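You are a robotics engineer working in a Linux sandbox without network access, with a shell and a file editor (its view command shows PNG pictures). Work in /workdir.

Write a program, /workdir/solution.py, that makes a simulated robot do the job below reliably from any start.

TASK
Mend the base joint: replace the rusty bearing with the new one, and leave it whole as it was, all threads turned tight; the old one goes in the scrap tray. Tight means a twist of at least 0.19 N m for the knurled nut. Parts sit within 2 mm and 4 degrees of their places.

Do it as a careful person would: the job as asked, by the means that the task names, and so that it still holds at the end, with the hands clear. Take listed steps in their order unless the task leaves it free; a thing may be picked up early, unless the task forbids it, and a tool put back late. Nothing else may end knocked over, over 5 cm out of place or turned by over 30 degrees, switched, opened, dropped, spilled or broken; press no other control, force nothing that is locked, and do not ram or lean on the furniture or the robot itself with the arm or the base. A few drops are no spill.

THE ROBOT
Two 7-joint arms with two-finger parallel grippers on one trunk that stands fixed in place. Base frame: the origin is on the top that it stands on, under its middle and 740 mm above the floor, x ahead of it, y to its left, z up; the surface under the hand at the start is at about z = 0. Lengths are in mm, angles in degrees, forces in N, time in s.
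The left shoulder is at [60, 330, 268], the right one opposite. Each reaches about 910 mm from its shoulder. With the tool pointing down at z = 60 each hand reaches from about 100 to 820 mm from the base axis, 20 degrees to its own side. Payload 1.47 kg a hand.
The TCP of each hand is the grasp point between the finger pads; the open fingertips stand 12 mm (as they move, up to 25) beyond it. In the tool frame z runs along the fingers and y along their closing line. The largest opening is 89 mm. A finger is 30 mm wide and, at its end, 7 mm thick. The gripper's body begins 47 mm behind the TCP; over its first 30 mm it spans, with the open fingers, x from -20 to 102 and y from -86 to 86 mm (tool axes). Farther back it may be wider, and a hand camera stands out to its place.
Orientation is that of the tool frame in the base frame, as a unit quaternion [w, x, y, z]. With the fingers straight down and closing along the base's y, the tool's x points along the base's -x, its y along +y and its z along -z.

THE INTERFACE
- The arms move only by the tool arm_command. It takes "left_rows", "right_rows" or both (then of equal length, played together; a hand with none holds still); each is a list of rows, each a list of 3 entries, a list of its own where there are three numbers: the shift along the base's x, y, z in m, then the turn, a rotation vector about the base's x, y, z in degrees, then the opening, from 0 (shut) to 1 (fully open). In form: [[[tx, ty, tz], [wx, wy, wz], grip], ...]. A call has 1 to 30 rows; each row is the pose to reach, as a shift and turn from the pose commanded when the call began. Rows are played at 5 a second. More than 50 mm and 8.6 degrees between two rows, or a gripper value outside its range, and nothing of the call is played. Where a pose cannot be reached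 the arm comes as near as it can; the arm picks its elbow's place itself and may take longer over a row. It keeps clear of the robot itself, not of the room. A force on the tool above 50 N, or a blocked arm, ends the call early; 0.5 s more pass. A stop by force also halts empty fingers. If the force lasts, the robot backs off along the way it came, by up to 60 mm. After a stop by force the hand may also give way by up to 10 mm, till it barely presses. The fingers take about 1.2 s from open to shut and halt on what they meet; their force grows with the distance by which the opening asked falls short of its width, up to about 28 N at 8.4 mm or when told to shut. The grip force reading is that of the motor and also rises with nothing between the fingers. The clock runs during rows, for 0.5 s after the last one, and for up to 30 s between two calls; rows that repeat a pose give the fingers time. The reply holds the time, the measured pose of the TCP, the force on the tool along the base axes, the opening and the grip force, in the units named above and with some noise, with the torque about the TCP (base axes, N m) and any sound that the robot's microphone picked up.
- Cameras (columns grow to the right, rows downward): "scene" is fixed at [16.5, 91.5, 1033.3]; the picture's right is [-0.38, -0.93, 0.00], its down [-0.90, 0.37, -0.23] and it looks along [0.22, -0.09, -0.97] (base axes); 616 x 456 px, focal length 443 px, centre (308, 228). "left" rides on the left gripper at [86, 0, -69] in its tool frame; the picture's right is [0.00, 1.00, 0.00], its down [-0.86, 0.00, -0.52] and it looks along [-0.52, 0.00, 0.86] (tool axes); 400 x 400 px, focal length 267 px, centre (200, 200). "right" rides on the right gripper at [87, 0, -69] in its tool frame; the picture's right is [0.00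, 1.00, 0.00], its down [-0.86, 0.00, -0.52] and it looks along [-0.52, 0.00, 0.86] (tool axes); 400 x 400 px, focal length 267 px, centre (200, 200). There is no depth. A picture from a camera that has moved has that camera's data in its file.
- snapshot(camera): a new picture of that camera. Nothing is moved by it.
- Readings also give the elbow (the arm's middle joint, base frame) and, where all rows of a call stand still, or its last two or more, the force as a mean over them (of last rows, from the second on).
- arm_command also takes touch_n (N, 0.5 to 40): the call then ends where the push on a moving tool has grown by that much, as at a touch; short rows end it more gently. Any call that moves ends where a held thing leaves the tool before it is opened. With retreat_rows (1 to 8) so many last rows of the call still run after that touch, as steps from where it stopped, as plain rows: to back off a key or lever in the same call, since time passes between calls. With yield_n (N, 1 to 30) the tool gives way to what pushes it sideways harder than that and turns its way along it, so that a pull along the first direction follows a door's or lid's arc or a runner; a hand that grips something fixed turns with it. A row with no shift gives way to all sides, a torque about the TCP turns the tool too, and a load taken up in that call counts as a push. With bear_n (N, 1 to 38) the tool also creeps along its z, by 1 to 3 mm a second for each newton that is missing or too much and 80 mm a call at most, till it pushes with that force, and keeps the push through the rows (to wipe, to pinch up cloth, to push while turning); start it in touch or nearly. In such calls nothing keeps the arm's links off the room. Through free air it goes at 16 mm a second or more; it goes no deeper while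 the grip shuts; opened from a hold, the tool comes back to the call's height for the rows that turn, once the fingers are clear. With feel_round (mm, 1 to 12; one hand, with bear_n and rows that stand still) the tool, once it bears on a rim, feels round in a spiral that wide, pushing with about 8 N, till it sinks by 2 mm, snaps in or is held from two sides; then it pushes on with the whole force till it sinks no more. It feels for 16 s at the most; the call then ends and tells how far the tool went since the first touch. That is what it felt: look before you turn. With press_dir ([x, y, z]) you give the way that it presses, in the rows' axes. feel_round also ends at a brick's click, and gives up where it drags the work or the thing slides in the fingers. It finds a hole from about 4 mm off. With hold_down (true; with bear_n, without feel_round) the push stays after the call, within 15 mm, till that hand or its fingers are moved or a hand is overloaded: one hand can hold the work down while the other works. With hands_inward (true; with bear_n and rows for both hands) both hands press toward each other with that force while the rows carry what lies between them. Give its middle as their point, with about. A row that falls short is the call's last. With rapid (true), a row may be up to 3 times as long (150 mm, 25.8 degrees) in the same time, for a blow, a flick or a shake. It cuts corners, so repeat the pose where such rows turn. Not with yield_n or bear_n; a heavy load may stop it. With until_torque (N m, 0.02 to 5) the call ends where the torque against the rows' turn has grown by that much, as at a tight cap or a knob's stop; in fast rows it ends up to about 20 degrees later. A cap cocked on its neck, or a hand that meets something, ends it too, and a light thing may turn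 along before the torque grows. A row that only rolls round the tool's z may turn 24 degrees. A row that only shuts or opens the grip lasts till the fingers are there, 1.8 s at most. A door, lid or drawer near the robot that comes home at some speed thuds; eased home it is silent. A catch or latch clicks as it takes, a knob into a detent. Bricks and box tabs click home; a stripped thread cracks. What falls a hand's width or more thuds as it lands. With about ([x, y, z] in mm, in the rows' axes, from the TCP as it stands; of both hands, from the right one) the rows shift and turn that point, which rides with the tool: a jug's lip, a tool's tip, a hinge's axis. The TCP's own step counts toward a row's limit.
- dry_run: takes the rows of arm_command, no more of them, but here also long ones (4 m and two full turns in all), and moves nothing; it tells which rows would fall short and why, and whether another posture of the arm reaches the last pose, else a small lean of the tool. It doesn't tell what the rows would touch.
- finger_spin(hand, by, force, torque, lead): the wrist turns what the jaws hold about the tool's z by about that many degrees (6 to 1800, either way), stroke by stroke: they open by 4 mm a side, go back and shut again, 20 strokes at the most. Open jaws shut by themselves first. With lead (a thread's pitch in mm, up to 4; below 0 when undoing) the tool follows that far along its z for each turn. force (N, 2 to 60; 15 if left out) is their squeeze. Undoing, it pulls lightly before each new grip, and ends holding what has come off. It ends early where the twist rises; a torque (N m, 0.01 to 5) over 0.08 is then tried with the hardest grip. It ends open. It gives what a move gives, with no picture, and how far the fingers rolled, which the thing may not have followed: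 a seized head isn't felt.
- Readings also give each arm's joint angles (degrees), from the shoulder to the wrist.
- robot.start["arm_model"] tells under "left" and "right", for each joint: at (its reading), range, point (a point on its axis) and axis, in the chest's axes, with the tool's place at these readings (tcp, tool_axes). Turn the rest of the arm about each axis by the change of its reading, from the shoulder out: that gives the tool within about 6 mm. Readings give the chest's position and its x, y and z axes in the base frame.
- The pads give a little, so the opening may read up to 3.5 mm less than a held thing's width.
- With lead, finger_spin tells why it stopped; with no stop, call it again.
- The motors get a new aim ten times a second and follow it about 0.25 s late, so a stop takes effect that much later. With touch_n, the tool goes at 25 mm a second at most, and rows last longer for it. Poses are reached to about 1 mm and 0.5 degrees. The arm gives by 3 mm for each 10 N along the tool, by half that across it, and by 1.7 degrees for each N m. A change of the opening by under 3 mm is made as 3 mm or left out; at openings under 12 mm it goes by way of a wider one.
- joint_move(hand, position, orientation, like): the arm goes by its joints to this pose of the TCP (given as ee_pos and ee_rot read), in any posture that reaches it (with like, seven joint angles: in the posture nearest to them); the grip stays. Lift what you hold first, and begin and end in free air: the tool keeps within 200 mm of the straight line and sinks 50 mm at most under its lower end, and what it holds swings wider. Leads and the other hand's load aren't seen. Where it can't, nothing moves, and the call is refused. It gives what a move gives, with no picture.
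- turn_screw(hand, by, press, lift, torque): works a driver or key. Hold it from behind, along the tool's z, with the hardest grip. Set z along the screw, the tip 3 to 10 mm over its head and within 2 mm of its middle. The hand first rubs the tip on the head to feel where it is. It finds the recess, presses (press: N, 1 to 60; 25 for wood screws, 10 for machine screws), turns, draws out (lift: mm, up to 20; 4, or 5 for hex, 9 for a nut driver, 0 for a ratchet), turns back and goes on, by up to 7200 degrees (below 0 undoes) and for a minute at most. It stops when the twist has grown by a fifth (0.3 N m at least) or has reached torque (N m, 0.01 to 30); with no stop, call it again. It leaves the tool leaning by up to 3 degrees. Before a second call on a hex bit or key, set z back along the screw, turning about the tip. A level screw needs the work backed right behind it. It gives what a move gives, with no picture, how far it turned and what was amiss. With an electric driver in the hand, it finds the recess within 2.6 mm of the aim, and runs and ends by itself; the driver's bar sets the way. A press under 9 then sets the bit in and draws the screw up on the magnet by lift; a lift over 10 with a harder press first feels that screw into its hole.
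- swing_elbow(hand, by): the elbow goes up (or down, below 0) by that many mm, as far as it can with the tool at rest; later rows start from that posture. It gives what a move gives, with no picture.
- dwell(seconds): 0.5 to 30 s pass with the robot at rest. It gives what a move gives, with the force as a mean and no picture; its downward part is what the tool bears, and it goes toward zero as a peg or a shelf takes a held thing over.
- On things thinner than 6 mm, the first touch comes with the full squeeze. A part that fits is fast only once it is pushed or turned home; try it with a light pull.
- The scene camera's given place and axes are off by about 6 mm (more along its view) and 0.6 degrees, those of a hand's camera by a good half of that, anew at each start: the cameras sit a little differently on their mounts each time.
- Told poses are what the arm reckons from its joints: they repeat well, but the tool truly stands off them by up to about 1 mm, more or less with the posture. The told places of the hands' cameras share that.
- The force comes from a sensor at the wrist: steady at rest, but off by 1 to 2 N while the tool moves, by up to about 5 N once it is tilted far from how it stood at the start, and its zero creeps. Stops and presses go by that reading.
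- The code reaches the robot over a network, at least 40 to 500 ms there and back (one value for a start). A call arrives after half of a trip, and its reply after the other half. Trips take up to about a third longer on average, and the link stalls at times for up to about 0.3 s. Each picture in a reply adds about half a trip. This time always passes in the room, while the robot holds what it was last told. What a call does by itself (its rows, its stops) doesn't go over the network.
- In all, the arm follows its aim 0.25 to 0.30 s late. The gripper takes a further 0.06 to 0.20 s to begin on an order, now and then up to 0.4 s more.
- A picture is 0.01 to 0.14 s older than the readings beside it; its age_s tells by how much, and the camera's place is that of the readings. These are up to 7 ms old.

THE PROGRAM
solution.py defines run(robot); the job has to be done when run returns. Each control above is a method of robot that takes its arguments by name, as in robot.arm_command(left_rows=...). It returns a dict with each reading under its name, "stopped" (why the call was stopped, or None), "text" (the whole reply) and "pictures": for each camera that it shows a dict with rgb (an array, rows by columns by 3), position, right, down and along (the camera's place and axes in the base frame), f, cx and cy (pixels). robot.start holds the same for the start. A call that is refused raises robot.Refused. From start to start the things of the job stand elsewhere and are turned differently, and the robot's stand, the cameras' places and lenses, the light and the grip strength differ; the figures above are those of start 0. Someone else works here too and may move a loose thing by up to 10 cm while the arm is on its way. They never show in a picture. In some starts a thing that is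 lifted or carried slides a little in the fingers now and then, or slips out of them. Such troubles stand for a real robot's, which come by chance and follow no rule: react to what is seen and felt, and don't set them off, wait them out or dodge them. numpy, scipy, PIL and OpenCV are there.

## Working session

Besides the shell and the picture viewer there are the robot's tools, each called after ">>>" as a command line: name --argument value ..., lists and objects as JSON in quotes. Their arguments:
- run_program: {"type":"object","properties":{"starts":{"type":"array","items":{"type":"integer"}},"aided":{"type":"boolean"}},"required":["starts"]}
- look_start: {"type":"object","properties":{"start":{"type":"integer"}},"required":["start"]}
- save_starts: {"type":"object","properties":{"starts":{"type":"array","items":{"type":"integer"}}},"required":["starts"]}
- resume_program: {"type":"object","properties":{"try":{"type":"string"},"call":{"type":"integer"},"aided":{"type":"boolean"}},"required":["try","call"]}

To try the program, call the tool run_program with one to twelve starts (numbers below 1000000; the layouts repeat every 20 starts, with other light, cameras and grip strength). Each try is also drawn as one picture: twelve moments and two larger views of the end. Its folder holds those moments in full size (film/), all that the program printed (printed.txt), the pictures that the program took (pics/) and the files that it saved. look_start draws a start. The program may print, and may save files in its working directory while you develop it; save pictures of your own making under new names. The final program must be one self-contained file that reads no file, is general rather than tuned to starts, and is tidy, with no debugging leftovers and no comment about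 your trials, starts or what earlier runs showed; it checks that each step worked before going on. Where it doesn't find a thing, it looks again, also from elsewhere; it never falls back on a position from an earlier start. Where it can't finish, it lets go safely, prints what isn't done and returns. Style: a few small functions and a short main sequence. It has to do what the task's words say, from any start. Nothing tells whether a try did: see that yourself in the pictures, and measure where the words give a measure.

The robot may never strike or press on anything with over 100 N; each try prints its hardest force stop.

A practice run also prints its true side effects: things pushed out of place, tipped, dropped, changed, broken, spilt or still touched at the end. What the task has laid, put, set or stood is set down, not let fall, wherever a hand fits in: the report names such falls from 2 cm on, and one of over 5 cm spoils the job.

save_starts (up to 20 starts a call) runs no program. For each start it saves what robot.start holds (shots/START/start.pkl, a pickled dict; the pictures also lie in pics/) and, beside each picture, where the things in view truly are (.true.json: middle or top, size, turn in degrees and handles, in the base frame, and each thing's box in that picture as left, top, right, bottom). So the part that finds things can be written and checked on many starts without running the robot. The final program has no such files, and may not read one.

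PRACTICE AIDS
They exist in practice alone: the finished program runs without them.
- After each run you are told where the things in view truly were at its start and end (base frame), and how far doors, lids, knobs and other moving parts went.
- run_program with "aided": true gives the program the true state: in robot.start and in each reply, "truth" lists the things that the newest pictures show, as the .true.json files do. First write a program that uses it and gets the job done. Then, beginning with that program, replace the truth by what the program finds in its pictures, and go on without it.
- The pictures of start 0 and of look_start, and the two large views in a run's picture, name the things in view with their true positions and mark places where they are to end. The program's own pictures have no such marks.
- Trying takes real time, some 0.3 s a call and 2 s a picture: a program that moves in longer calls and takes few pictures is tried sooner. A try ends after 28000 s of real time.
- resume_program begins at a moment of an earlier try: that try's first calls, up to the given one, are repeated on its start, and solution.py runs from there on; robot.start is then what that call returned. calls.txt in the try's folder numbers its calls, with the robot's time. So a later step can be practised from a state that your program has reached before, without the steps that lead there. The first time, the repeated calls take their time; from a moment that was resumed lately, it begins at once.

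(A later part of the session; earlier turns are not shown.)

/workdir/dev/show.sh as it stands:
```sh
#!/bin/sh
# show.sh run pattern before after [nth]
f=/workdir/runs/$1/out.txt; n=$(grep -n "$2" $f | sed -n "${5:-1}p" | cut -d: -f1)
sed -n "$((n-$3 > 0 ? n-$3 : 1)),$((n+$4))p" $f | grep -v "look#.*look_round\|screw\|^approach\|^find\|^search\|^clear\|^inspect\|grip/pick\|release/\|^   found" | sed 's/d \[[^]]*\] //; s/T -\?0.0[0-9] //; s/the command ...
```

```bash
cd /workdir/dev; ./show.sh 026_start19 "INJECT toothed" 0 110 | head -48
```

```text
INJECT toothed pulley thread_on/fit [382.1 156.5 185.2] [28.4 16.9  0. ]
Trying again: injected drop of toothed pulley.
   pose toothed pulley near [382.  156.2  92.5] 4 views -> None true [486.0, 231.0, 20.0] yaw 19.0 tilt 168 3s
   pose toothed pulley near [382.  156.2  92.5] 4 views -> None true [486.0, 231.0, 20.0] yaw 19.0 tilt 168 3s
   pose toothed pulley near [382.  156.2  92.5] 4 views -> None true [486.0, 231.0, 20.0] yaw 19.0 tilt 168 4s
   pose toothed pulley near [502.3 247.7   0. ] 4 views -> None true [486.0, 231.0, 20.0] yaw 19.0 tilt 168 12s
   pose toothed pulley near [525.  236.6   0. ] 4 views -> None true [486.0, 231.0, 20.0] yaw 19.0 tilt 168 11s
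   pose toothed pulley near [487.5 265.    0. ] 4 views -> None true [486.0, 231.0, 20.0] yaw 19.0 tilt 168 11s
   pose toothed pulley near [470. 217.  10.] 4 views -> None true [486.0, 231.0, 20.0] yaw 19.0 tilt 168 8s
   pose toothed pulley near [511.9 212.5   0. ] 4 views -> None true [486.0, 231.0, 20.0] yaw 19.0 tilt 168 11s
   pose toothed pulley near [382.  156.2  92.5] 4 views -> None true [486.0, 231.0, 20.0] yaw 19.0 tilt 168 5s
   swung left untangle/rest/switch [138.7 546.1] :  [ -58.5   -9.9   45.8  112.5    7.2   74.4 -126. ] -> [-72.1 -20.1   0.9  68.4   0.6 131.4  -0.6] [138.3 546.7 600.2] None
   go 840 r look_round/search/find  -> True pos [ 300.2 -400.   299.9] yaw 120 lean 0 F [0.7 0.2 0.3] open 88.9 ODD [ 75.4 -84.9 -38.1 136.5 -44.5 118.4 -57.6] 
   go 843 r over/look_round/search  ->  (stopped in row 2 (right hand): the arm was blocked (forearm on something outside); ) pos [ 301.5 -400.8  299. ] yaw 120 lean 0 F [0.7 0.  0.5] open 8
Trying again:  (stopped in row 2 (right hand): the arm was blocked (forearm on something outside); ).
   go 845 r swing/untangle/untangle  ->  (stopped in row 2 (right hand): the arm was blocked (forearm on something outside); ) pos [ 300.8 -400.1  298.2] yaw 120 lean 0 F [ 0.6 -0.1  0.3] op
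Trying again:  (stopped (right hand): the force on the tool passed its limit at 50 N ; ).
Trying again:  (stopped (right hand): the force on the tool passed its limit at 50 N ; ).
```

```bash
cd /workdir; ls; ls dev; ls runs | tail -30; wc -l dev/main.py
```

```text
dev
pics
runs
shots
solution.py
start0
aided.py
ba.pkl
ba.py
ba2.py
base.py
cal.pkl
cal2.pkl
col.py
data.py
e.py
edit1.py
fitp.py
inject.py
ls_log.py
main.py
main_v1.py
main_v2.py
mk.sh
mont.py
pdata.py
rh.py
show.sh
t1.py
t_bench.py
t_cal.py
t_cand.py
t_elbow.py
t_false.py
t_fit.py
t_hand.py
t_joint.py
t_m.py
t_map.py
t_part.py
t_poses.py
t_reach.py
t_sets.py
t_thr.py
tail.py
v0.py
vision.py
021_start5
022_start0
022_start1
022_start14
022_start4
022_start5
022_start7
023_start0
023_start1
023_start14
023_start4
023_start5
023_start7
024_start5
025_start1
025_start10
025_start14
025_start3
025_start6
025_start8
026_start11
026_start12
026_start13
026_start15
026_start16
026_start17
026_start18
026_start19
026_start2
026_start8
1064 dev/main.py
```

```bash
cd /workdir; sed -n 1,420p dev/main.py
```

```text
"""Mend the base joint: strip the spindle, change the bearing and build the stack up again.

Lengths are in mm and angles in degrees, in the base frame unless said otherwise.
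"""
from contextlib import suppress
from dataclasses import dataclass
from functools import cache, partial
from itertools import cycle

import cv2
import numpy as np
from scipy.optimize import least_squares, minimize
from scipy.spatial.transform import Rotation


@dataclass(frozen=True)
class Part:
    """A round part. Heights count from its foot."""
    name: str
    radius: float
    height: float
    width: float    # diameter where the fingers take it
    band: tuple     # from what height to what height it has that diameter
    seat: float     # height of its foot above the table in the finished stack
    colour: str
    face: tuple     # inner radius, outer radius and height of its coloured face
    top: tuple      # radius and height of each edge that shows from above, the outermost first
    bottom: tuple   # the same from below


CAP = Part("dust cap", 9.5, 15, 19, (0, 12.5), 124, "red", (0, 7, 10),
           ((9.5, 12.5), (7.2, 15)), ((9.5, 0), (5.5, 0)))
NUT = Part("knurled nut", 18, 12, 35.5, (4, 12), 110.5, "steel", (5, 18, 12),
           ((17.6, 12), (5.2, 12)), ((17.6, 4), (9.3, 0), (5.2, 0)))
PLATE = Part("turntable plate", 50, 15, 49, (6, 15), 95, "black", (32, 50, 6),
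             ((50, 6), (24.8, 15), (10.6, 15)), ((50, 0), (10.6, 0)))
PULLEY = Part("toothed pulley", 43, 19, 47.5, (10, 19), 76, "orange", (24, 43, 10),
              ((43, 10.4), (24, 19), (10.4, 19)), ((43, 0), (10.4, 0)))
SPACER = Part("brass spacer", 14.5, 10, 29, (0, 10), 66, "brass", (10, 14.5, 10),
              ((14.4, 10), (10.4, 10)), ((14.4, 0), (10.4, 0)))
OLD = Part("rusty bearing", 23.5, 14, 47, (0, 14), 52, "rust", (10, 23.5, 14),
           ((23.4, 14), (10.6, 14)), ((23.4, 0), (10.6, 0)))
NEW = Part("new bearing", 23.5, 14, 47, (0, 14), 52, "blue", (13, 20.4, 14),
           ((23.3, 13.5), (20.4, 14), (13, 14)), ((23.3, .5), (20.4, 0), (13, 0)))
STACK = (SPACER, PULLEY, PLATE, NUT, CAP)
KEYED = (PULLEY, PLATE)     # flanged parts, whose turn about the spindle matters
RINGS = (SPACER, OLD, NEW)  # parts that are the same on both sides

# Bounds of red less green, green less blue and brightness, with the table taken as white.
COLOURS = {
    "table": ((-.022, -.018, .5), (.025, .04, 1.5)),
    "steel": ((-.05, -.11, .45), (.02, -.022, 3)),
    "black": ((-.06, -.12, 0), (.04, .02, .5)),
    "navy": ((-.18, -.45, 0), (-.02, -.12, .65)),
    "blue": ((-.3, -.6, .3), (-.07, -.2, 1.2)),
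    "brass": ((0, .08, .25), (.2, .4, 2)),
    "red": ((.2, -.1, .1), (1, .03, 1.2)),
    "orange": ((.2, .035, .2), (.7, .25, 1.2)),
    "rust": ((.04, -.03, .05), (.2, .06, .5)),
}
FULL = 88.9         # widest opening of the fingers
SPINDLE_STEP, SPINDLE_TIP = 107, 130
PALM = 84.5         # over the spindle, the palm keeps the TCP this high
TRAVEL = 185        # hand and load pass over the joint at this height
LOOKOUT = 300       # the hand passes over everything on the table at this height
ALOFT = 380         # from this height on, it is safe to move by the joints
RESTING = 600       # the idle hand waits at this height, clear of the other arm
TALL = 300          # height assumed for things that are not part of the job
STROKE = 120        # the wrist rolls this far to either side of its middle
TIGHT = .3          # N m, well over the twist that the task asks for
UP = np.array([0., 0., 1.])
SHOULDERS = np.array([(60., 330.), (60., -330.)])


class Setback(Exception):
    """A step went wrong in a way that another try may mend."""


class Failure(Exception):
    """The job cannot go on."""


# ---------------------------------------------------------------- geometry

def unit(angle):
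    return np.stack([np.cos(np.radians(angle)), np.sin(np.radians(angle))], -1)


def heading(vector):
    return np.degrees(np.arctan2(vector[1], vector[0]))


def wrap(angle, period=360):
    return (angle + period / 2) % period - period / 2


def apart(a, b):
    return np.linalg.norm(np.asarray(a)[..., :2] - np.asarray(b)[..., :2], axis=-1)


def normalised(vectors):
    return vectors / (np.linalg.norm(vectors, axis=-1, keepdims=True) + 1e-9)


def ring(radius, height, count=24, start=0):
    return np.c_[radius * unit(start + np.arange(count) * 360 / count), np.full(count, height)]


def grid(reach, step):
    """Offsets that fill a box; reach is its half size along x, y and z."""
    ticks = [step * np.arange(-(r // step), r // step + 1) for r in reach]
    return np.stack(np.meshgrid(*ticks, indexing="ij"), -1).reshape(-1, 3)


def climb(score, start, reach, step=1.):
    """The best place round start, and its score, from finer and finer grids."""
    for _ in range(3):
        places = start + grid(reach, step)
        scores = score(places)
        start, reach, step = places[scores.argmax()], np.sign(reach) * step * 1.01, step / 3
    return start, scores.max()


def edges(part, axis, sight):
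    """Points on the edges of a part that show along sight, from its foot, and the way across the edge at each."""
    flank = normalised(np.cross(axis, sight))
    radial = unit(np.arange(0, 360, 7.5)) @ np.array([flank, np.cross(axis, flank)])
    heights = np.linspace(part.bottom[0][1], part.top[0][1], 6)[:, None]
    points = [heights * axis + side * part.top[0][0] * flank for side in (-1, 1)]
    ways = [np.tile(axis, (12, 1))]
    for rims, facing in ((part.top, axis @ sight < 0), (part.bottom, axis @ sight > 0)):
        for radius, height in rims if facing else rims[:1]:
            shown = radial[facing | (radial @ sight < 0)]
            points.append(radius * shown + height * axis)
            ways.append(np.cross(axis, shown))
    return np.vstack(points), np.cross(np.vstack(ways), sight)


def square_to(axis):
    """Two directions at right angles to an axis and to each other."""
    return np.linalg.svd([axis])[2][1:]


def attitude(yaw, lean):
    """The tool pointing down, its camera on the side away from yaw and raised by lean."""
    return Rotation.from_euler("ZY", [yaw, 180 + lean], degrees=True)


def fingertips(opening):
    """How far the fingertips stand beyond the TCP; they swing on an arc."""
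    return np.sqrt(55 ** 2 - (opening / 2 - 9) ** 2) - 30


def up_in_tool(angle):
    """In the tool's axes, the direction that is upward when the tool leans by angle."""
    return attitude(0, angle).inv().apply(UP)


def resting_height(part, slant):
    """Height of a part's foot when it touches the ground with its axis at this slant."""
    return max(r * abs(unit(slant)[1]) - h * unit(slant)[0] for r, h in part.top + part.bottom)


@cache
def best_hold(part, slant=0, lean=0, turn=0):
    """Where a part's foot should lie in the tool's axes: well between the pads, with the fingertips off the ground.

    The part's axis slants as a tool that leans by slant; the tool takes it at lean and sets it down turn further on.
    """
    tips, axis = fingertips(part.width), up_in_tool(lean - slant)
    feet = grid((25, 0, 30), .5) + tips * UP
    band = feet[:, None] + np.linspace(*part.band, 7)[:, None] * axis
    inset = np.clip(np.minimum(15 - abs(band[..., 0]), tips - band[..., 2]), 0, 6).mean(1)
    corners = np.array([(-15, 0, tips), (15, 0, tips)]) - feet[:, None]
    before, after = ((corners @ up_in_tool(lean + t)).min(1) + resting_height(part, slant + t) for t in (0, turn))
    if part in KEYED:
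        before = np.minimum(before, (corners @ axis).min(1) - part.band[0])
    merit = inset - 10 * np.maximum(1.5 - before, 0) - .5 * np.maximum(1 - after, 0) - .02 * abs(band[:, 3, 0])
    return feet[(merit + .01 * feet[:, 2]).argmax()]


def grip_height(part):
    """Height of the TCP that takes the part from above in its place in the stack."""
    return max(PALM, part.seat + best_hold(part)[2])


CELL = 5
CELLS = (grid((450, 650, 0), CELL) + (350, 0, 0)).reshape(181, 261, 3)


# ---------------------------------------------------------------- pictures

class View:
    """A picture and the place of its camera."""

    def __init__(self, picture, mount=np.zeros(6)):
        self.picture = picture
        self.rgb = picture["rgb"].astype(np.float32)
        self.set_mount(mount)
        red, green, blue = cv2.split(cv2.GaussianBlur(self.rgb, (0, 0), .7) / self.table_colour())
        total = red + green + blue + .05
        self.hues = np.dstack([(red - green) / total, (green - blue) / total, total / 3]).astype(np.float32)

    def set_mount(self, mount):
        """Correct the told camera by a shift and a turn in its own axes."""
        told = np.array([self.picture[key] for key in ("right", "down", "along")], float)
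        self.origin = self.picture["position"] + mount[:3] @ told
        self.axes = Rotation.from_rotvec(mount[3:], degrees=True).as_matrix() @ told

    def table_colour(self):
        pixels = self.sample(self.rgb, CELLS[40:, 30:-30]).reshape(-1, 3)
        red, green, blue = pixels.T
        pale = (red > 90) & (green > blue + 3) & (blue > .65 * red) & (blue < 1.05 * red)
        return np.median(pixels[pale], 0) if pale.sum() > 30 else np.array([200., 194., 172.])

    def pixels(self, points):
        local = (points - self.origin) @ self.axes.T
        centre = np.array([self.picture["cx"], self.picture["cy"]]) - .5
        return centre + self.picture["f"] * local[..., :2] / np.maximum(local[..., 2:], 1e-3)

    def sample(self, layer, points):
        """Values of an image where the points (rows by columns by 3) show, zero outside it."""
        return cv2.remap(layer, self.pixels(points).astype(np.float32), None, cv2.INTER_LINEAR)

    def sees(self, points):
        within = abs(self.pixels(points) - (self.picture["cx"], self.picture["cy"])) < self.picture["cy"] - 15
        return within.all(-1) & (apart(points, self.origin) < 470)

    def shows(self, colour, points):
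        return self.sample(cv2.inRange(self.hues, *COLOURS[colour]), points) / 255

    def joint_fit(self, places):
        """How much each place looks like the whole joint: red cap, black plate and navy base."""
        cap, plate, base = (self.shows(colour, places[:, None] + points).mean(1) for colour, points in (
            ("red", ring(4, 134, 6)), ("black", ring(40, 101)), ("navy", ring(85, 8))))
        return cap * plate * np.minimum(base / .2, 1)

    def colour_fit(self, part, feet):
        """How well the part's colour fills its face and ends round it, with its foot at these places."""
        inner, outer, height = part.face
        face = np.vstack([ring(inner + share * (outer - inner), height, 12) for share in (.25, .75)])
        beyond = ring(outer + (10 if part is CAP else 5), height)
        inside, outside = (self.shows(part.colour, feet[:, None] + points).mean(1) for points in (face, beyond))
        return inside * (1 - outside)

    def face_fit(self, part, foot, axis=UP):
        """How much of a part's face has its colour. The nut is a mirror and may show any."""
        face = foot + axis * part.face[2] + ring(np.mean(part.face[:2]), 0)[:, :2] @ square_to(axis)
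        return 1 if part is NUT else self.shows(part.colour, face[None]).mean()

    def boss_fit(self, middle):
        """How deep a dark crescent crosses the face of a nut that lies flat; only its underside has a boss."""
        rays = np.arange(6, 15.1, .25)[:, None] * unit(heading(self.origin - middle) + np.arange(-40, 41, 8))[:, None]
        grey = self.sample(self.rgb, middle + np.dstack([rays, np.full(rays.shape[:2], 4)])).mean(-1) + 1
        banks = np.minimum(np.maximum.accumulate(grey, 1), np.maximum.accumulate(grey[:, ::-1], 1)[:, ::-1])
        return np.median((1 - grey / banks).max(1))

    def patch_fit(self, part, places):
        """How well a patch of the part's colour, in whatever pose, lies on each of these places and ends round it."""
        disc = np.c_[part.radius * np.sqrt(np.arange(.5, 36) / 36)[:, None] * unit(137.5 * np.arange(36)), np.zeros(36)]
        colours, fits = (part.colour, "steel") if part in (NEW, PLATE) else (part.colour,), []
        for height in (.6 * part.height,) if part in KEYED else (.6 * part.height, 1.5 * part.radius):
            inside, outside = (places[:, None] + points + height * UP for points in (disc, ring(part.radius + 9, 0, 18)))
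            filled = np.max([self.shows(colour, inside) for colour in colours], 0)
            clear = np.where(places[:, 2:] == 0, self.shows("table", outside), 1 - self.shows(part.colour, outside))
            fits.append(filled.mean(1) * clear.mean(1) ** 3)
        return np.max(fits, 0)

    def edge_fit(self, part, feet, axis=UP, gap=.8):
        """How much the picture changes across the part's edges, with its foot at these places."""
        points, across = edges(part, axis, normalised(feet.mean(0) + axis * part.height / 2 - self.origin))
        inside, outside = (self.sample(self.rgb, feet[:, None] + points + d * normalised(across)) for d in (-gap, gap))
        change = np.linalg.norm(inside - outside, axis=-1) * (inside.any(-1) & outside.any(-1))
        return np.average(change / (change + 25), 1, np.linalg.norm(across, axis=1))

    def screw_fit(self, places):
        """How much each place looks like a bright screw head on a dark ground."""
        head, ground = (self.sample(self.rgb, places[:, None] + ring(r, 0, 12))[..., 0] for r in (2.3, 4.3))
        return (head - ground).mean(1) - (head - ground).std(1) / 2

    def locate(self, part, foot, reach, axis=UP):
        """The foot of a part within reach of a place, or None if it is not there."""
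        foot, sharpness = climb(lambda feet: self.edge_fit(part, feet, axis), foot, reach)
        return foot if sharpness > .48 and (axis[2] < .9 or self.colour_fit(part, foot[None])[0] > .45) else None

    def mark_angle(self, part, foot, near=0, span=90):
        """Direction of the plate's white line or of the pulley's pins, within span of near."""
        angles = near + np.arange(-span, span, .5)
        radii, height, side, layer = ((np.arange(30, 49), 6, 3.5, self.hues[..., 2].copy()) if part is PLATE else
                                      (np.arange(16, 18.1, .5), 21.5, 4.5, -self.hues[..., 0]))
        line = np.r_[radii, -radii][:, None] * unit(angles)[:, None]
        level = np.full(line.shape[:2], height)
        left, middle, right = (self.sample(layer, foot + np.dstack([line + s * unit(angles + 90)[:, None], level]))
                               for s in (side, 0, -side))
        ridge = np.maximum(middle - np.maximum(left, right), 0).mean(1)
        off = wrap(angles - angles[ridge.argmax()], 180)
        return angles[ridge.argmax()] + np.average(off, weights=ridge * (abs(off) < 9) + 1e-9)


def find_joint(views):
    """Roughly where the spindle stands, or None."""
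    places = CELLS[30:, 45:-45].reshape(-1, 3)
    scores = np.max([view.joint_fit(places) for view in views], 0)
    return places[scores.argmax(), :2] if scores.max() > .35 else None


def find_tray(views):
    """Middle, size and direction of the red scrap tray, or None."""
    red, bare = (np.any([view.shows(colour, CELLS + z * UP) > .5 for view in views], 0)
                 for colour, z in (("red", 11), ("table", 0)))
    _, labels = cv2.connectedComponents(red.astype(np.uint8))
    for label in np.flatnonzero(np.bincount(labels[red & ~bare], minlength=1) * CELL ** 2 > 5000):
        middle, size, angle = cv2.minAreaRect(CELLS[labels == label][:, :2].astype(np.float32))
        if 70 < min(size) and max(size) < 160:
            return np.array(middle), np.array(size), angle
    return None


def find_pose(views, part, place, reach=(10, 10, 4)):
    """The foot and the axis of a part that lies anyhow within reach of a place, or None."""
    def sharpness(middles, axis, gap=.8):
        return np.mean([view.edge_fit(part, middles - axis * part.height / 2, axis, gap) for view in views], 0)

    def refine(middle, axis):
        fit = minimize(lambda pose: -sharpness(pose[None, :3], normalised(pose[3:]))[0], np.zeros(6),
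                       method="Nelder-Mead", options={"xatol": .1, "fatol": .001, "initial_simplex":
                                                      np.r_[middle, axis * part.radius] + 1.5 * np.eye(7, 6)})
        return -fit.fun, fit.x[:3], normalised(fit.x[3:])

    guesses = []
    for tilt in (0, 15, 30) + (55, 90) * bool(place[2] < 5) + (160, 180) * (part in (NUT, CAP)):
        for axis in ring(unit(tilt)[1], unit(tilt)[0], 1 + int(23 * unit(tilt)[1])):
            middles = place + UP * (resting_height(part, tilt) + axis[2] * part.height / 2) + grid(reach, 2)
            scores = sharpness(middles, axis, 1.5)
            guesses.append((scores.max(), middles[scores.argmax()], axis))
    guesses.sort(key=lambda guess: -guess[0])
    score, middle, axis = max((refine(*guess[1:]) for guess in guesses[:8]), key=lambda fit: fit[0])
    if abs(axis[2]) > .8:
        if part is NUT:
            side = -1 if np.mean([view.boss_fit(middle) for view in views]) > .1 else 1
            score, middle, axis = refine(middle, axis * np.sign(axis[2]) * side)
        flat, flat_score = climb(lambda middles: sharpness(middles, UP * np.sign(axis[2])), middle, (4, 4, 4))
        if flat_score > score - .03 or apart(axis, UP) * part.radius < 2.5:
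            middle, axis = flat, UP * np.sign(axis[2])
    foot = middle - axis * part.height / 2
    coloured = axis[2] < .8 or np.mean([view.face_fit(part, foot, axis) for view in views]) > .35
    return (foot, axis) if score > .53 and coloured else None


def calibrate(views, joint):
    """The camera's mounting error, the spindle's place and the plate's direction, from the plate's screws."""
    def screws(fit):
        return ring(40, 102.6, 6, fit[8] + 30) + (*fit[6:8], 0)

    def misfit(fit):
        for view in views:
            view.set_mount(fit[:6])
        errors = [view.pixels(screws(fit)[k]) - pixel for view, k, pixel in seen]
        return np.r_[np.ravel(errors) / .3, fit[:6] / (5, 5, 5, .4, .4, .4)]

    foot = np.r_[joint, PLATE.seat]
    shifts = [climb(lambda p: view.edge_fit(PLATE, p, gap=2), foot, (20, 20, 0), 2)[0] - foot for view in views]
    line = heading(sum(unit(2 * view.mark_angle(PLATE, foot + shift)) for view, shift in zip(views, shifts))) / 2
    fit = np.r_[np.zeros(6), joint, line]
    for reach in (5, 2):
        seen = []
        for view, shift in zip(views, shifts):
            found = [climb(view.screw_fit, screw + shift, (reach, reach, 0), .5) for screw in screws(fit)]
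            seen += [(view, k, view.pixels(place)) for k, (place, score) in enumerate(found) if score > 12]
        if len(seen) < 3 * len(views):
            raise Setback("the plate's screws do not show")
        fit, shifts = least_squares(misfit, fit, loss="soft_l1").x, np.zeros((len(views), 3))
    if np.median(abs(misfit(fit))) > 2:
        raise Setback("the pictures of the plate disagree")
    return fit[:6], fit[6:8], fit[8]


# ---------------------------------------------------------------- the table top

def box(middle, size, angle):
    """The cells inside a rectangle."""
    offsets = (CELLS[..., :2] - middle) @ np.array([unit(angle), unit(angle + 90)]).T
    return (abs(offsets) < np.divide(size, 2)).all(-1)


def depth(mask):
    """Each cell's distance from the edge of a mask, negative outside it."""
    inside, outside = (cv2.distanceTransform(m.astype(np.uint8), cv2.DIST_L2, 5) for m in (mask, ~mask))
    return CELL * np.clip(inside - outside, -200, 200)


def bulk(mask, size):
    """A mask without the patches that are narrower than size."""
    return cv2.morphologyEx(mask.astype(np.uint8), cv2.MORPH_OPEN, np.ones((size // CELL,) * 2)) > 0


def at(layer, points):
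    cells = np.rint((np.asarray(points)[..., :2] - CELLS[0, 0, :2]) / CELL).astype(int)
    cells = np.clip(cells, 0, np.subtract(layer.shape, 1))
    return layer[cells[..., 0], cells[..., 1]]


class Bench:
    """What has been seen of the table and the things on it."""

    def __init__(self):
        self.bare = np.zeros(CELLS.shape[:2], bool)
        self.joint = self.rails = self.tray = None
        self.feet = {}

    def learn(self, view):
        self.bare |= bulk(view.shows("table", CELLS) > .8, 15)

    def heights(self, without=None, unknown=15):
        """A height map. Where the table was never seen bare, a small patch counts as unknown high, a wide one as tall."""
        taken = ~self.bare & ~box(self.joint, (240, 140), self.rails)
        layers = [(box(self.joint, (220, 122), self.rails), 10), (box(self.joint, (100, 100), self.rails), 31),
                  (apart(CELLS, self.joint) < 4, SPINDLE_STEP)]
        layers += [(apart(CELLS, column) < 70, TALL) for column in (*SHOULDERS, (0, 0))]
        if self.tray:
```

```bash
cd /workdir; sed -n 420,760p dev/main.py
```

```text
        if self.tray:
            middle, size, angle = self.tray
            taken &= ~box(middle, size + 60, angle)
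            layers += [(box(middle, size + 8, angle) & ~box(middle, size - 8, angle), 22), (box(*self.tray), 4)]
        for part, foot in self.feet.items():
            taken &= apart(CELLS, foot) > part.radius + 20
            if part is not without:
                layers.append((apart(CELLS, foot) < part.radius + 3, foot[2] + part.height))
        return np.max([mask * height for mask, height in layers + [(taken, unknown), (bulk(taken, 75), TALL)]], 0)

    def room(self):
        """Each cell's distance inside the outline of the table."""
        outline = np.zeros(self.bare.shape, np.uint8)
        count, labels = cv2.connectedComponents(bulk(self.bare, 45).astype(np.uint8))
        if count > 1:
            cells = np.argwhere(labels == 1 + np.bincount(labels.ravel())[1:].argmax())
            cv2.fillConvexPoly(outline, cv2.convexHull(cells[:, ::-1].astype(np.int32)), 1)
        return depth(outline > 0)

    def nearest(self, arm, near, spans, *margins):
        """The place nearest to near, within these spans of the arm's shoulder, where no margin is negative."""
        span = apart(CELLS, arm.shoulder)
        spare = np.minimum.reduce([*margins, span - spans[0], spans[1] - span, CELLS[..., 0] - 150,
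                                   apart(CELLS, arm.shoulder * (1, -1)) - 280])
        return CELLS.reshape(-1, 3)[(apart(CELLS, near) + 30 * np.maximum(-spare, 0)).argmin()]

    def free_spot(self, arm, part, near):
        """A bare place where the arm can set the part down."""
        heights = self.heights(part)
        return self.nearest(arm, near, (260, 560), depth(heights == 0) - max(part.radius + 25, part.width / 2 + 45),
                            depth(heights < 65) - 105)

    def viewpoint(self, arm, near):
        """A place over which the hand can roll round, clear of walls and tall things."""
        if self.rails is None:
            return self.nearest(arm, near, (260, 480), 480 - CELLS[..., 0])
        return self.nearest(arm, near, (240, 620), self.room() - 130, depth(self.heights() < TALL) - 70)

    def crowding(self, part, foot, ways):
        """For each way to bring the open hand to a part's place: 0 if it has ample room, about 1 where it touches."""
        side, tips, heights = part.width / 2 + 12, fingertips(part.width), self.heights(part)
        outline = [(x, s * side, tips, 12) for x in (-15, 0, 15) for s in (-1, 1)]
        outline += [(x, s * y, -47, 30) for x, y in ((0, side + 45), (60, 20), (102, 20)) for s in (-1, 1)]
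        outline = np.array(outline + [(-45, 0, -80, 30), (-45, 0, -150, 30), (0, 0, -250, 100)])
        points = np.array([foot + attitude(way.yaw, way.lean).apply(outline[:, :3] - way.hold) for way in ways])
        room = np.full(points.shape[:2], np.inf)
        for level in np.unique(heights[heights > 0]):
            room = np.where(points[..., 2] < level, np.minimum(room, at(depth(heights < level), points)), room)
        return (np.maximum(1 - room / outline[:, 3], 0) ** 2).sum(1)

    def patches(self, views, part):
        """Places on the table and on what stands there, and how much each looks to bear the part."""
        heights = self.heights(part, unknown=0)
        places = (CELLS + UP * heights[..., None])[(heights < TALL) & (self.room() > 0)]
        total, count = np.zeros(len(places)), np.ones(len(places))
        for view in views:
            seen = view.sees(places)
            if seen.any():
                total[seen] += view.patch_fit(part, places[seen])
                count += seen
        return places, total / count * np.where(places[:, 2] == 0, 1, .35)


# ---------------------------------------------------------------- the arms

@dataclass
class Way:
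    """A way to hold a part at its place."""
    yaw: float
    lean: float
    hold: np.ndarray    # the part's foot in the tool's axes
    slant: float = 0    # the part's axis slants as a tool with this lean
    turn: float = 0     # the change of lean that is to bring the part upright, or nearer to it
    cost: float = 0

    def tcp(self, foot):
        return foot - attitude(self.yaw, self.lean).apply(self.hold)


def ways_to_take(part, axis, neutral, prefer):
    """Ways to close the fingers on a diameter of a part. Those that leave it more upright cost less."""
    if abs(axis[2]) == 1:
        choices = [(neutral + roll, slant) for roll in range(-STROKE, STROKE + 1, 15)
                   for slant in ((0,) if axis[2] > 0 else (180, -180))]
    else:
        tilt = round(np.degrees(np.arccos(axis[2])))
        choices = [(neutral + wrap(heading(side * axis) - neutral), side * tilt) for side in (1, -1)]
    for yaw, slant in choices:
        most = 62 if abs(slant) > 135 else 45
        for lean in {-20, 0, 20, most, int(np.clip(slant, -20, most))}:
            turn = int(np.clip(lean - slant, -20, most)) - lean
            cost = abs(slant + turn) / 60 + .3 * (lean != slant) + abs(lean) / 500 + abs(yaw - prefer) / 1000
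            yield Way(yaw, lean, best_hold(part, slant, lean, turn), slant, turn, cost)


class Arm:
    """One arm and the pose that it was last told."""

    def __init__(self, robot, hand):
        self.robot, self.hand, self.reply = robot, hand, robot.start
        self.side = 1 if hand == "left" else -1
        self.shoulder = SHOULDERS[0] * (1, self.side)
        self.aim, self.lean, self.opening = self.read("ee_pos"), 0, FULL
        self.yaw = self.neutral(self.aim) + self.side * self.read("joint angles")[6]
        self.yaw += self.twist()[2]
        self.mount = np.zeros(6)    # error of the camera's told place
        self.axis = None            # the spindle, as this arm reckons
        self.load = None            # the part that it carries
        self.way = None             # how it took that part
        self.mark = 0               # direction of the load's line or pins, less the yaw

    def read(self, key):
        return np.array(self.reply[f"{self.hand}_{key}"], float)

    def twist(self):
        measured = Rotation.from_quat(np.roll(self.read("ee_rot"), -1))
        return (measured * attitude(self.yaw, self.lean).inv()).as_rotvec(degrees=True)

    def neutral(self, xy):
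        """The yaw at which the wrist is in the middle of its range."""
        return heading(xy[:2] - self.shoulder) + 180

    def within(self, xy):
        """The nearest place over which the hand can point straight down."""
        span = apart(xy, self.shoulder)
        return self.shoulder + (xy[:2] - self.shoulder) * np.clip(span, 220, 640) / span

    def holds(self, part):
        return abs(self.read("opening") - part.width) < 4

    def rows(self, poses):
        """Rows for poses given as x, y, z, yaw and lean."""
        back = attitude(self.yaw, self.lean).inv()
        return [[((pose[:3] - self.aim) / 1000).tolist(), (attitude(*pose[3:]) * back).as_rotvec(degrees=True).tolist(),
                 self.opening / FULL] for pose in poses]

    def path(self, start, goal, step, roll):
        """Poses from start to goal, on a line that bends round the arm's own column."""
        line = np.linspace(start, goal, 100)
        span = apart(line, self.shoulder)
        line[:, :2] = self.shoulder + (line[:, :2] - self.shoulder) * np.maximum(
            1, min(span[0], span[-1], 250) / span)[:, None]
        moves = np.diff(line, axis=0)
        rows = np.r_[0, np.cumsum(np.maximum(np.linalg.norm(moves[:, :3], axis=1) / step,
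                                             np.linalg.norm(moves[:, 3:], axis=1) / roll) + 1e-9)]
        marks = np.linspace(0, rows[-1], max(1, int(np.ceil(rows[-1] - 1e-3))) + 1)[1:]
        return np.array([np.interp(marks, rows, column) for column in line.T]).T

    def can_reach(self, point, yaw, lean):
        start, above = np.r_[self.aim, self.yaw, self.lean], np.r_[point[:2], TRAVEL, yaw, lean]
        poses = np.vstack([self.path(start, above, 150, 45), np.r_[point, yaw, lean]])
        return "every row" in self.robot.dry_run(**{f"{self.hand}_rows": self.rows(poses)})["text"]

    def command(self, rows, **stop):
        self.reply = self.robot.arm_command(**{f"{self.hand}_rows": rows}, **stop)

    def go(self, xy=None, z=None, yaw=None, lean=None, opening=None, step=40, roll=8, **stop):
        """Move; False if the touch or torque in stop ended the move early."""
        goal = np.r_[self.aim[:2] if xy is None else xy[:2], self.aim[2] if z is None else z,
                     self.yaw if yaw is None else yaw, self.lean if lean is None else lean]
        self.opening = self.opening if opening is None else min(opening, FULL)
        poses = self.path(np.r_[self.aim, self.yaw, self.lean], goal, step, roll)
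        for first in range(0, len(poses), 30):
            chunk = poses[first:first + 30]
            self.command(self.rows(chunk), **stop)
            text, stopped = self.reply["text"], self.reply["stopped"]
            if "on the row's line" in text:
                self.aim = np.r_[self.aim[:2], self.read("ee_pos")[2]]
                return False
            if stopped or "out of reach" in text:
                self.adopt_measured_pose(chunk)
                if "torque grew" in text:
                    return False
                raise Setback(f"the {self.hand} arm did not get there ({stopped or 'out of reach'})")
            self.aim, (self.yaw, self.lean) = chunk[-1, :3], chunk[-1, 3:]
        if self.load and not self.holds(self.load):
            raise Setback(f"the {self.load.name} slipped out of the fingers")
        return True

    def adopt_measured_pose(self, poses):
        """Carry on from where a move along these poses was cut short, with the tool set straight again."""
        errors = []
        for self.yaw, self.lean in poses[:, 3:]:
            errors.append(np.linalg.norm(self.twist()))
        self.aim, (self.yaw, self.lean) = self.read("ee_pos"), poses[np.argmin(errors), 3:]
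        self.yaw += self.twist()[2]
        self.command([[[0, 0, 0], np.clip(-self.twist(), -4, 4).tolist(), self.opening / FULL]])

    def over(self, xy, yaw=None, lean=0, z=TRAVEL, opening=None):
        """Rise, and go over a place; without a yaw, the wrist keeps its roll. A strong lean is made on the spot."""
        if yaw is None:
            yaw = self.neutral(xy) + np.clip(self.yaw - self.neutral(self.aim), -90, 90)
        level = max(z, min(self.aim[2], LOOKOUT))
        if self.aim[2] < min(z, LOOKOUT) - 5 or self.lean > 20:
            self.go(z=min(level, LOOKOUT), lean=min(self.lean, 20))
        self.go(xy, level, yaw, min(lean, 20), opening, step=35)
        if level > z + 1 or lean > 20:
            self.go(z=z, lean=lean)

    def swing(self, xy, z):
        """Rise, and go by the joints to point down over a place with the elbow up."""
        with suppress(Setback):
            self.go(z=max(self.aim[2], ALOFT), lean=min(self.lean, 20))
        yaw = self.neutral(xy)
        try:
            self.reply = self.robot.joint_move(
                hand=self.hand, position=[*map(float, xy), z], like=[self.side * (180 - yaw), -20, 0, 90, 0, 110, 0],
                orientation=np.roll(attitude(yaw, 0).as_quat(), 1).tolist())
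        except self.robot.Refused:
            self.over(xy, yaw, z=z)
            return
        self.aim, self.yaw, self.lean = self.read("ee_pos"), yaw, 0
        if self.reply["stopped"]:
            raise Setback(f"the {self.hand} arm did not get there ({self.reply['stopped']})")

    def untangle(self):
        """If the arm has wound itself into an odd posture, bring it back to the usual one."""
        joints = self.read("joint angles")
        if abs(joints[2]) > 75 or abs(self.side * joints[6] - self.yaw + self.neutral(self.aim)) > 35:
            self.swing(self.shoulder + 350 * unit(np.clip(self.neutral(self.aim) - 180, -45, 45)), ALOFT)

    def grip(self, part):
        self.go(opening=0)
        return self.holds(part)

    def release(self, part):
        self.load = None
        self.go(opening=part.width + 13)

    def look(self):
        self.reply = {**self.reply, **self.robot.snapshot(camera=self.hand)}
        self.aim = (self.aim + self.read("ee_pos")) / 2    # keeps small errors from adding up
        return View(self.reply["pictures"][self.hand], self.mount)


# ---------------------------------------------------------------- the job

class Job:
    def __init__(self, robot):
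        self.robot, self.bench = robot, Bench()
        self.arms = [Arm(robot, "left"), Arm(robot, "right")]
        self.main = self.arm = None     # the arm nearest to the joint, and the one at work
        self.marks = {}                 # direction of the plate's line and the pulley's pins
        self.astray = set()             # parts that may not stand upright where they were last seen
        self.tried = []                 # place, yaw and lean of the approaches that have not led to a grip or a release
        self.examined = []              # where the part that is wanted has been looked for closely

    def rest(self, arm, work):
        """Draw an arm back, as far from the work as the room over the table allows."""
        room = self.bench.room()
        spots = [arm.shoulder + 230 * unit(angle) for angle in range(-70, 71, 10)]
        ahead = arm.shoulder + (230, 0)
        spot = max([ahead] + [spot for spot in spots if at(room, spot) > 110], key=lambda spot: apart(spot, work))
        arm.swing(spot, RESTING)

    def use(self, *places):
        """Put the arm to work that best reaches these places."""
        def cost(arm):
            spans = [apart(place, arm.shoulder) for place in places]
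            misses = [not nearest < span < 690 or apart(place, arm.shoulder * (1, -1)) < 230
                      for place, span, nearest in zip(places, spans, (110, 200))]
            return arm.axis is None, misses, max(spans) - 120 * (arm is self.main)
        return self.switch(min(self.arms, key=cost), places[0])

    def switch(self, arm, work):
        if arm is not self.arm:
            self.rest(self.arms[1 - self.arms.index(arm)], work)
            self.arm = arm
        return arm

    def look_round(self, xy, z, count):
        """Views from over a place, with the wrist rolled to several sides."""
        arm, views = self.arm, []
        yaws = sorted(arm.neutral(xy) + np.linspace(-STROKE, STROKE, count), reverse=arm.yaw > arm.neutral(arm.aim))
        arm.over(xy, yaws[0], z=z if apart(xy, arm.aim) < 30 else LOOKOUT, opening=FULL)
        for yaw in yaws:
            arm.go(z=z, yaw=yaw, roll=20)
            views.append(arm.look())
        return views

    def search(self, name, detect, near):
        """Look round from one place after another until detect finds something in the views."""
        places = [p for p in grid((200, 400, 0), 200)[:, :2] + (300, 0) if p[0] > 200]
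        for place in [near] + sorted(places, key=lambda p: apart(p, near)):
            arm = self.use(place)
            views = self.look_round(self.bench.viewpoint(arm, place), LOOKOUT, 4)
            for view in views:
                self.bench.learn(view)
            found = detect(views)
            if found is not None:
                return found
        raise Failure(f"the {name} is nowhere to be seen")

    def examine(self, part, views, lost):
        """Look closely at the likeliest places for a part that was lost somewhere; gives its foot and axis, or None."""
        bench = self.bench
        places, scores = bench.patches(views, part)
        scores /= 1 + (apart(places, lost) / 400) ** 2
        scores[apart(places, bench.joint) < 9] = part in bench.feet and apart(lost, bench.joint) < 100
        for _ in range(3):
            odds = scores * .3 ** sum(apart(places, place) < part.radius + 15 for place in self.examined)
            if odds.max() < .02:
                return None
            self.examined.append(places[odds.argmax()])
            pose = self.inspect(part, places[odds.argmax()])
            if pose:
                return pose
        return None

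    def inspect(self, part, place):
        """The foot and the axis of a part at about this place, from close views, or None."""
        bench, arm = self.bench, self.use(place)
        if apart(place, bench.joint) < 9:
            lowest, highest = part.seat, max(part.seat + 10, SPINDLE_STEP + 2)
            middle = np.r_[arm.axis, (lowest + highest) / 2]
            return find_pose(self.look_round(arm.axis, 220, 4), part, middle, (4, 4, (highest - lowest) / 2 + 1))
        views = [view for view in self.look_round(bench.viewpoint(arm, place), 220, 4) if view.sees(place)]
        places, scores = bench.patches(views, part)
        scores *= (apart(places, place) < 40) & (apart(places, bench.joint) > 9)
        if scores.max() < .04:
            return None
        return find_pose(views, part, places[(scores > .8 * scores.max()) &
                                             (places[:, 2] == places[scores.argmax(), 2])].mean(0))

    def find(self, part):
        """The foot and the axis of a part: as it was left or, if it has gone astray, from a search."""
        foot, axis = self.bench.feet.get(part, self.bench.joint), UP
        if part in self.astray:
            foot, axis = self.search(part.name, partial(self.examine, part, lost=foot), foot)
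        self.bench.feet[part] = foot
        return foot, axis

    def calibrate_arm(self, arm):
        """Calibrate an arm's camera on the joint, from a high and a low round of views."""
        bench = self.bench
        self.switch(arm, bench.joint)
        for offset in grid((15, 15, 0), 15)[4::2, :2]:
            try:
                views = [view for z in (LOOKOUT, 175) for view in self.look_round(bench.joint + offset, z, 3)]
                arm.mount, arm.axis, bench.rails = calibrate(views, bench.joint)
            except Setback as setback:
```

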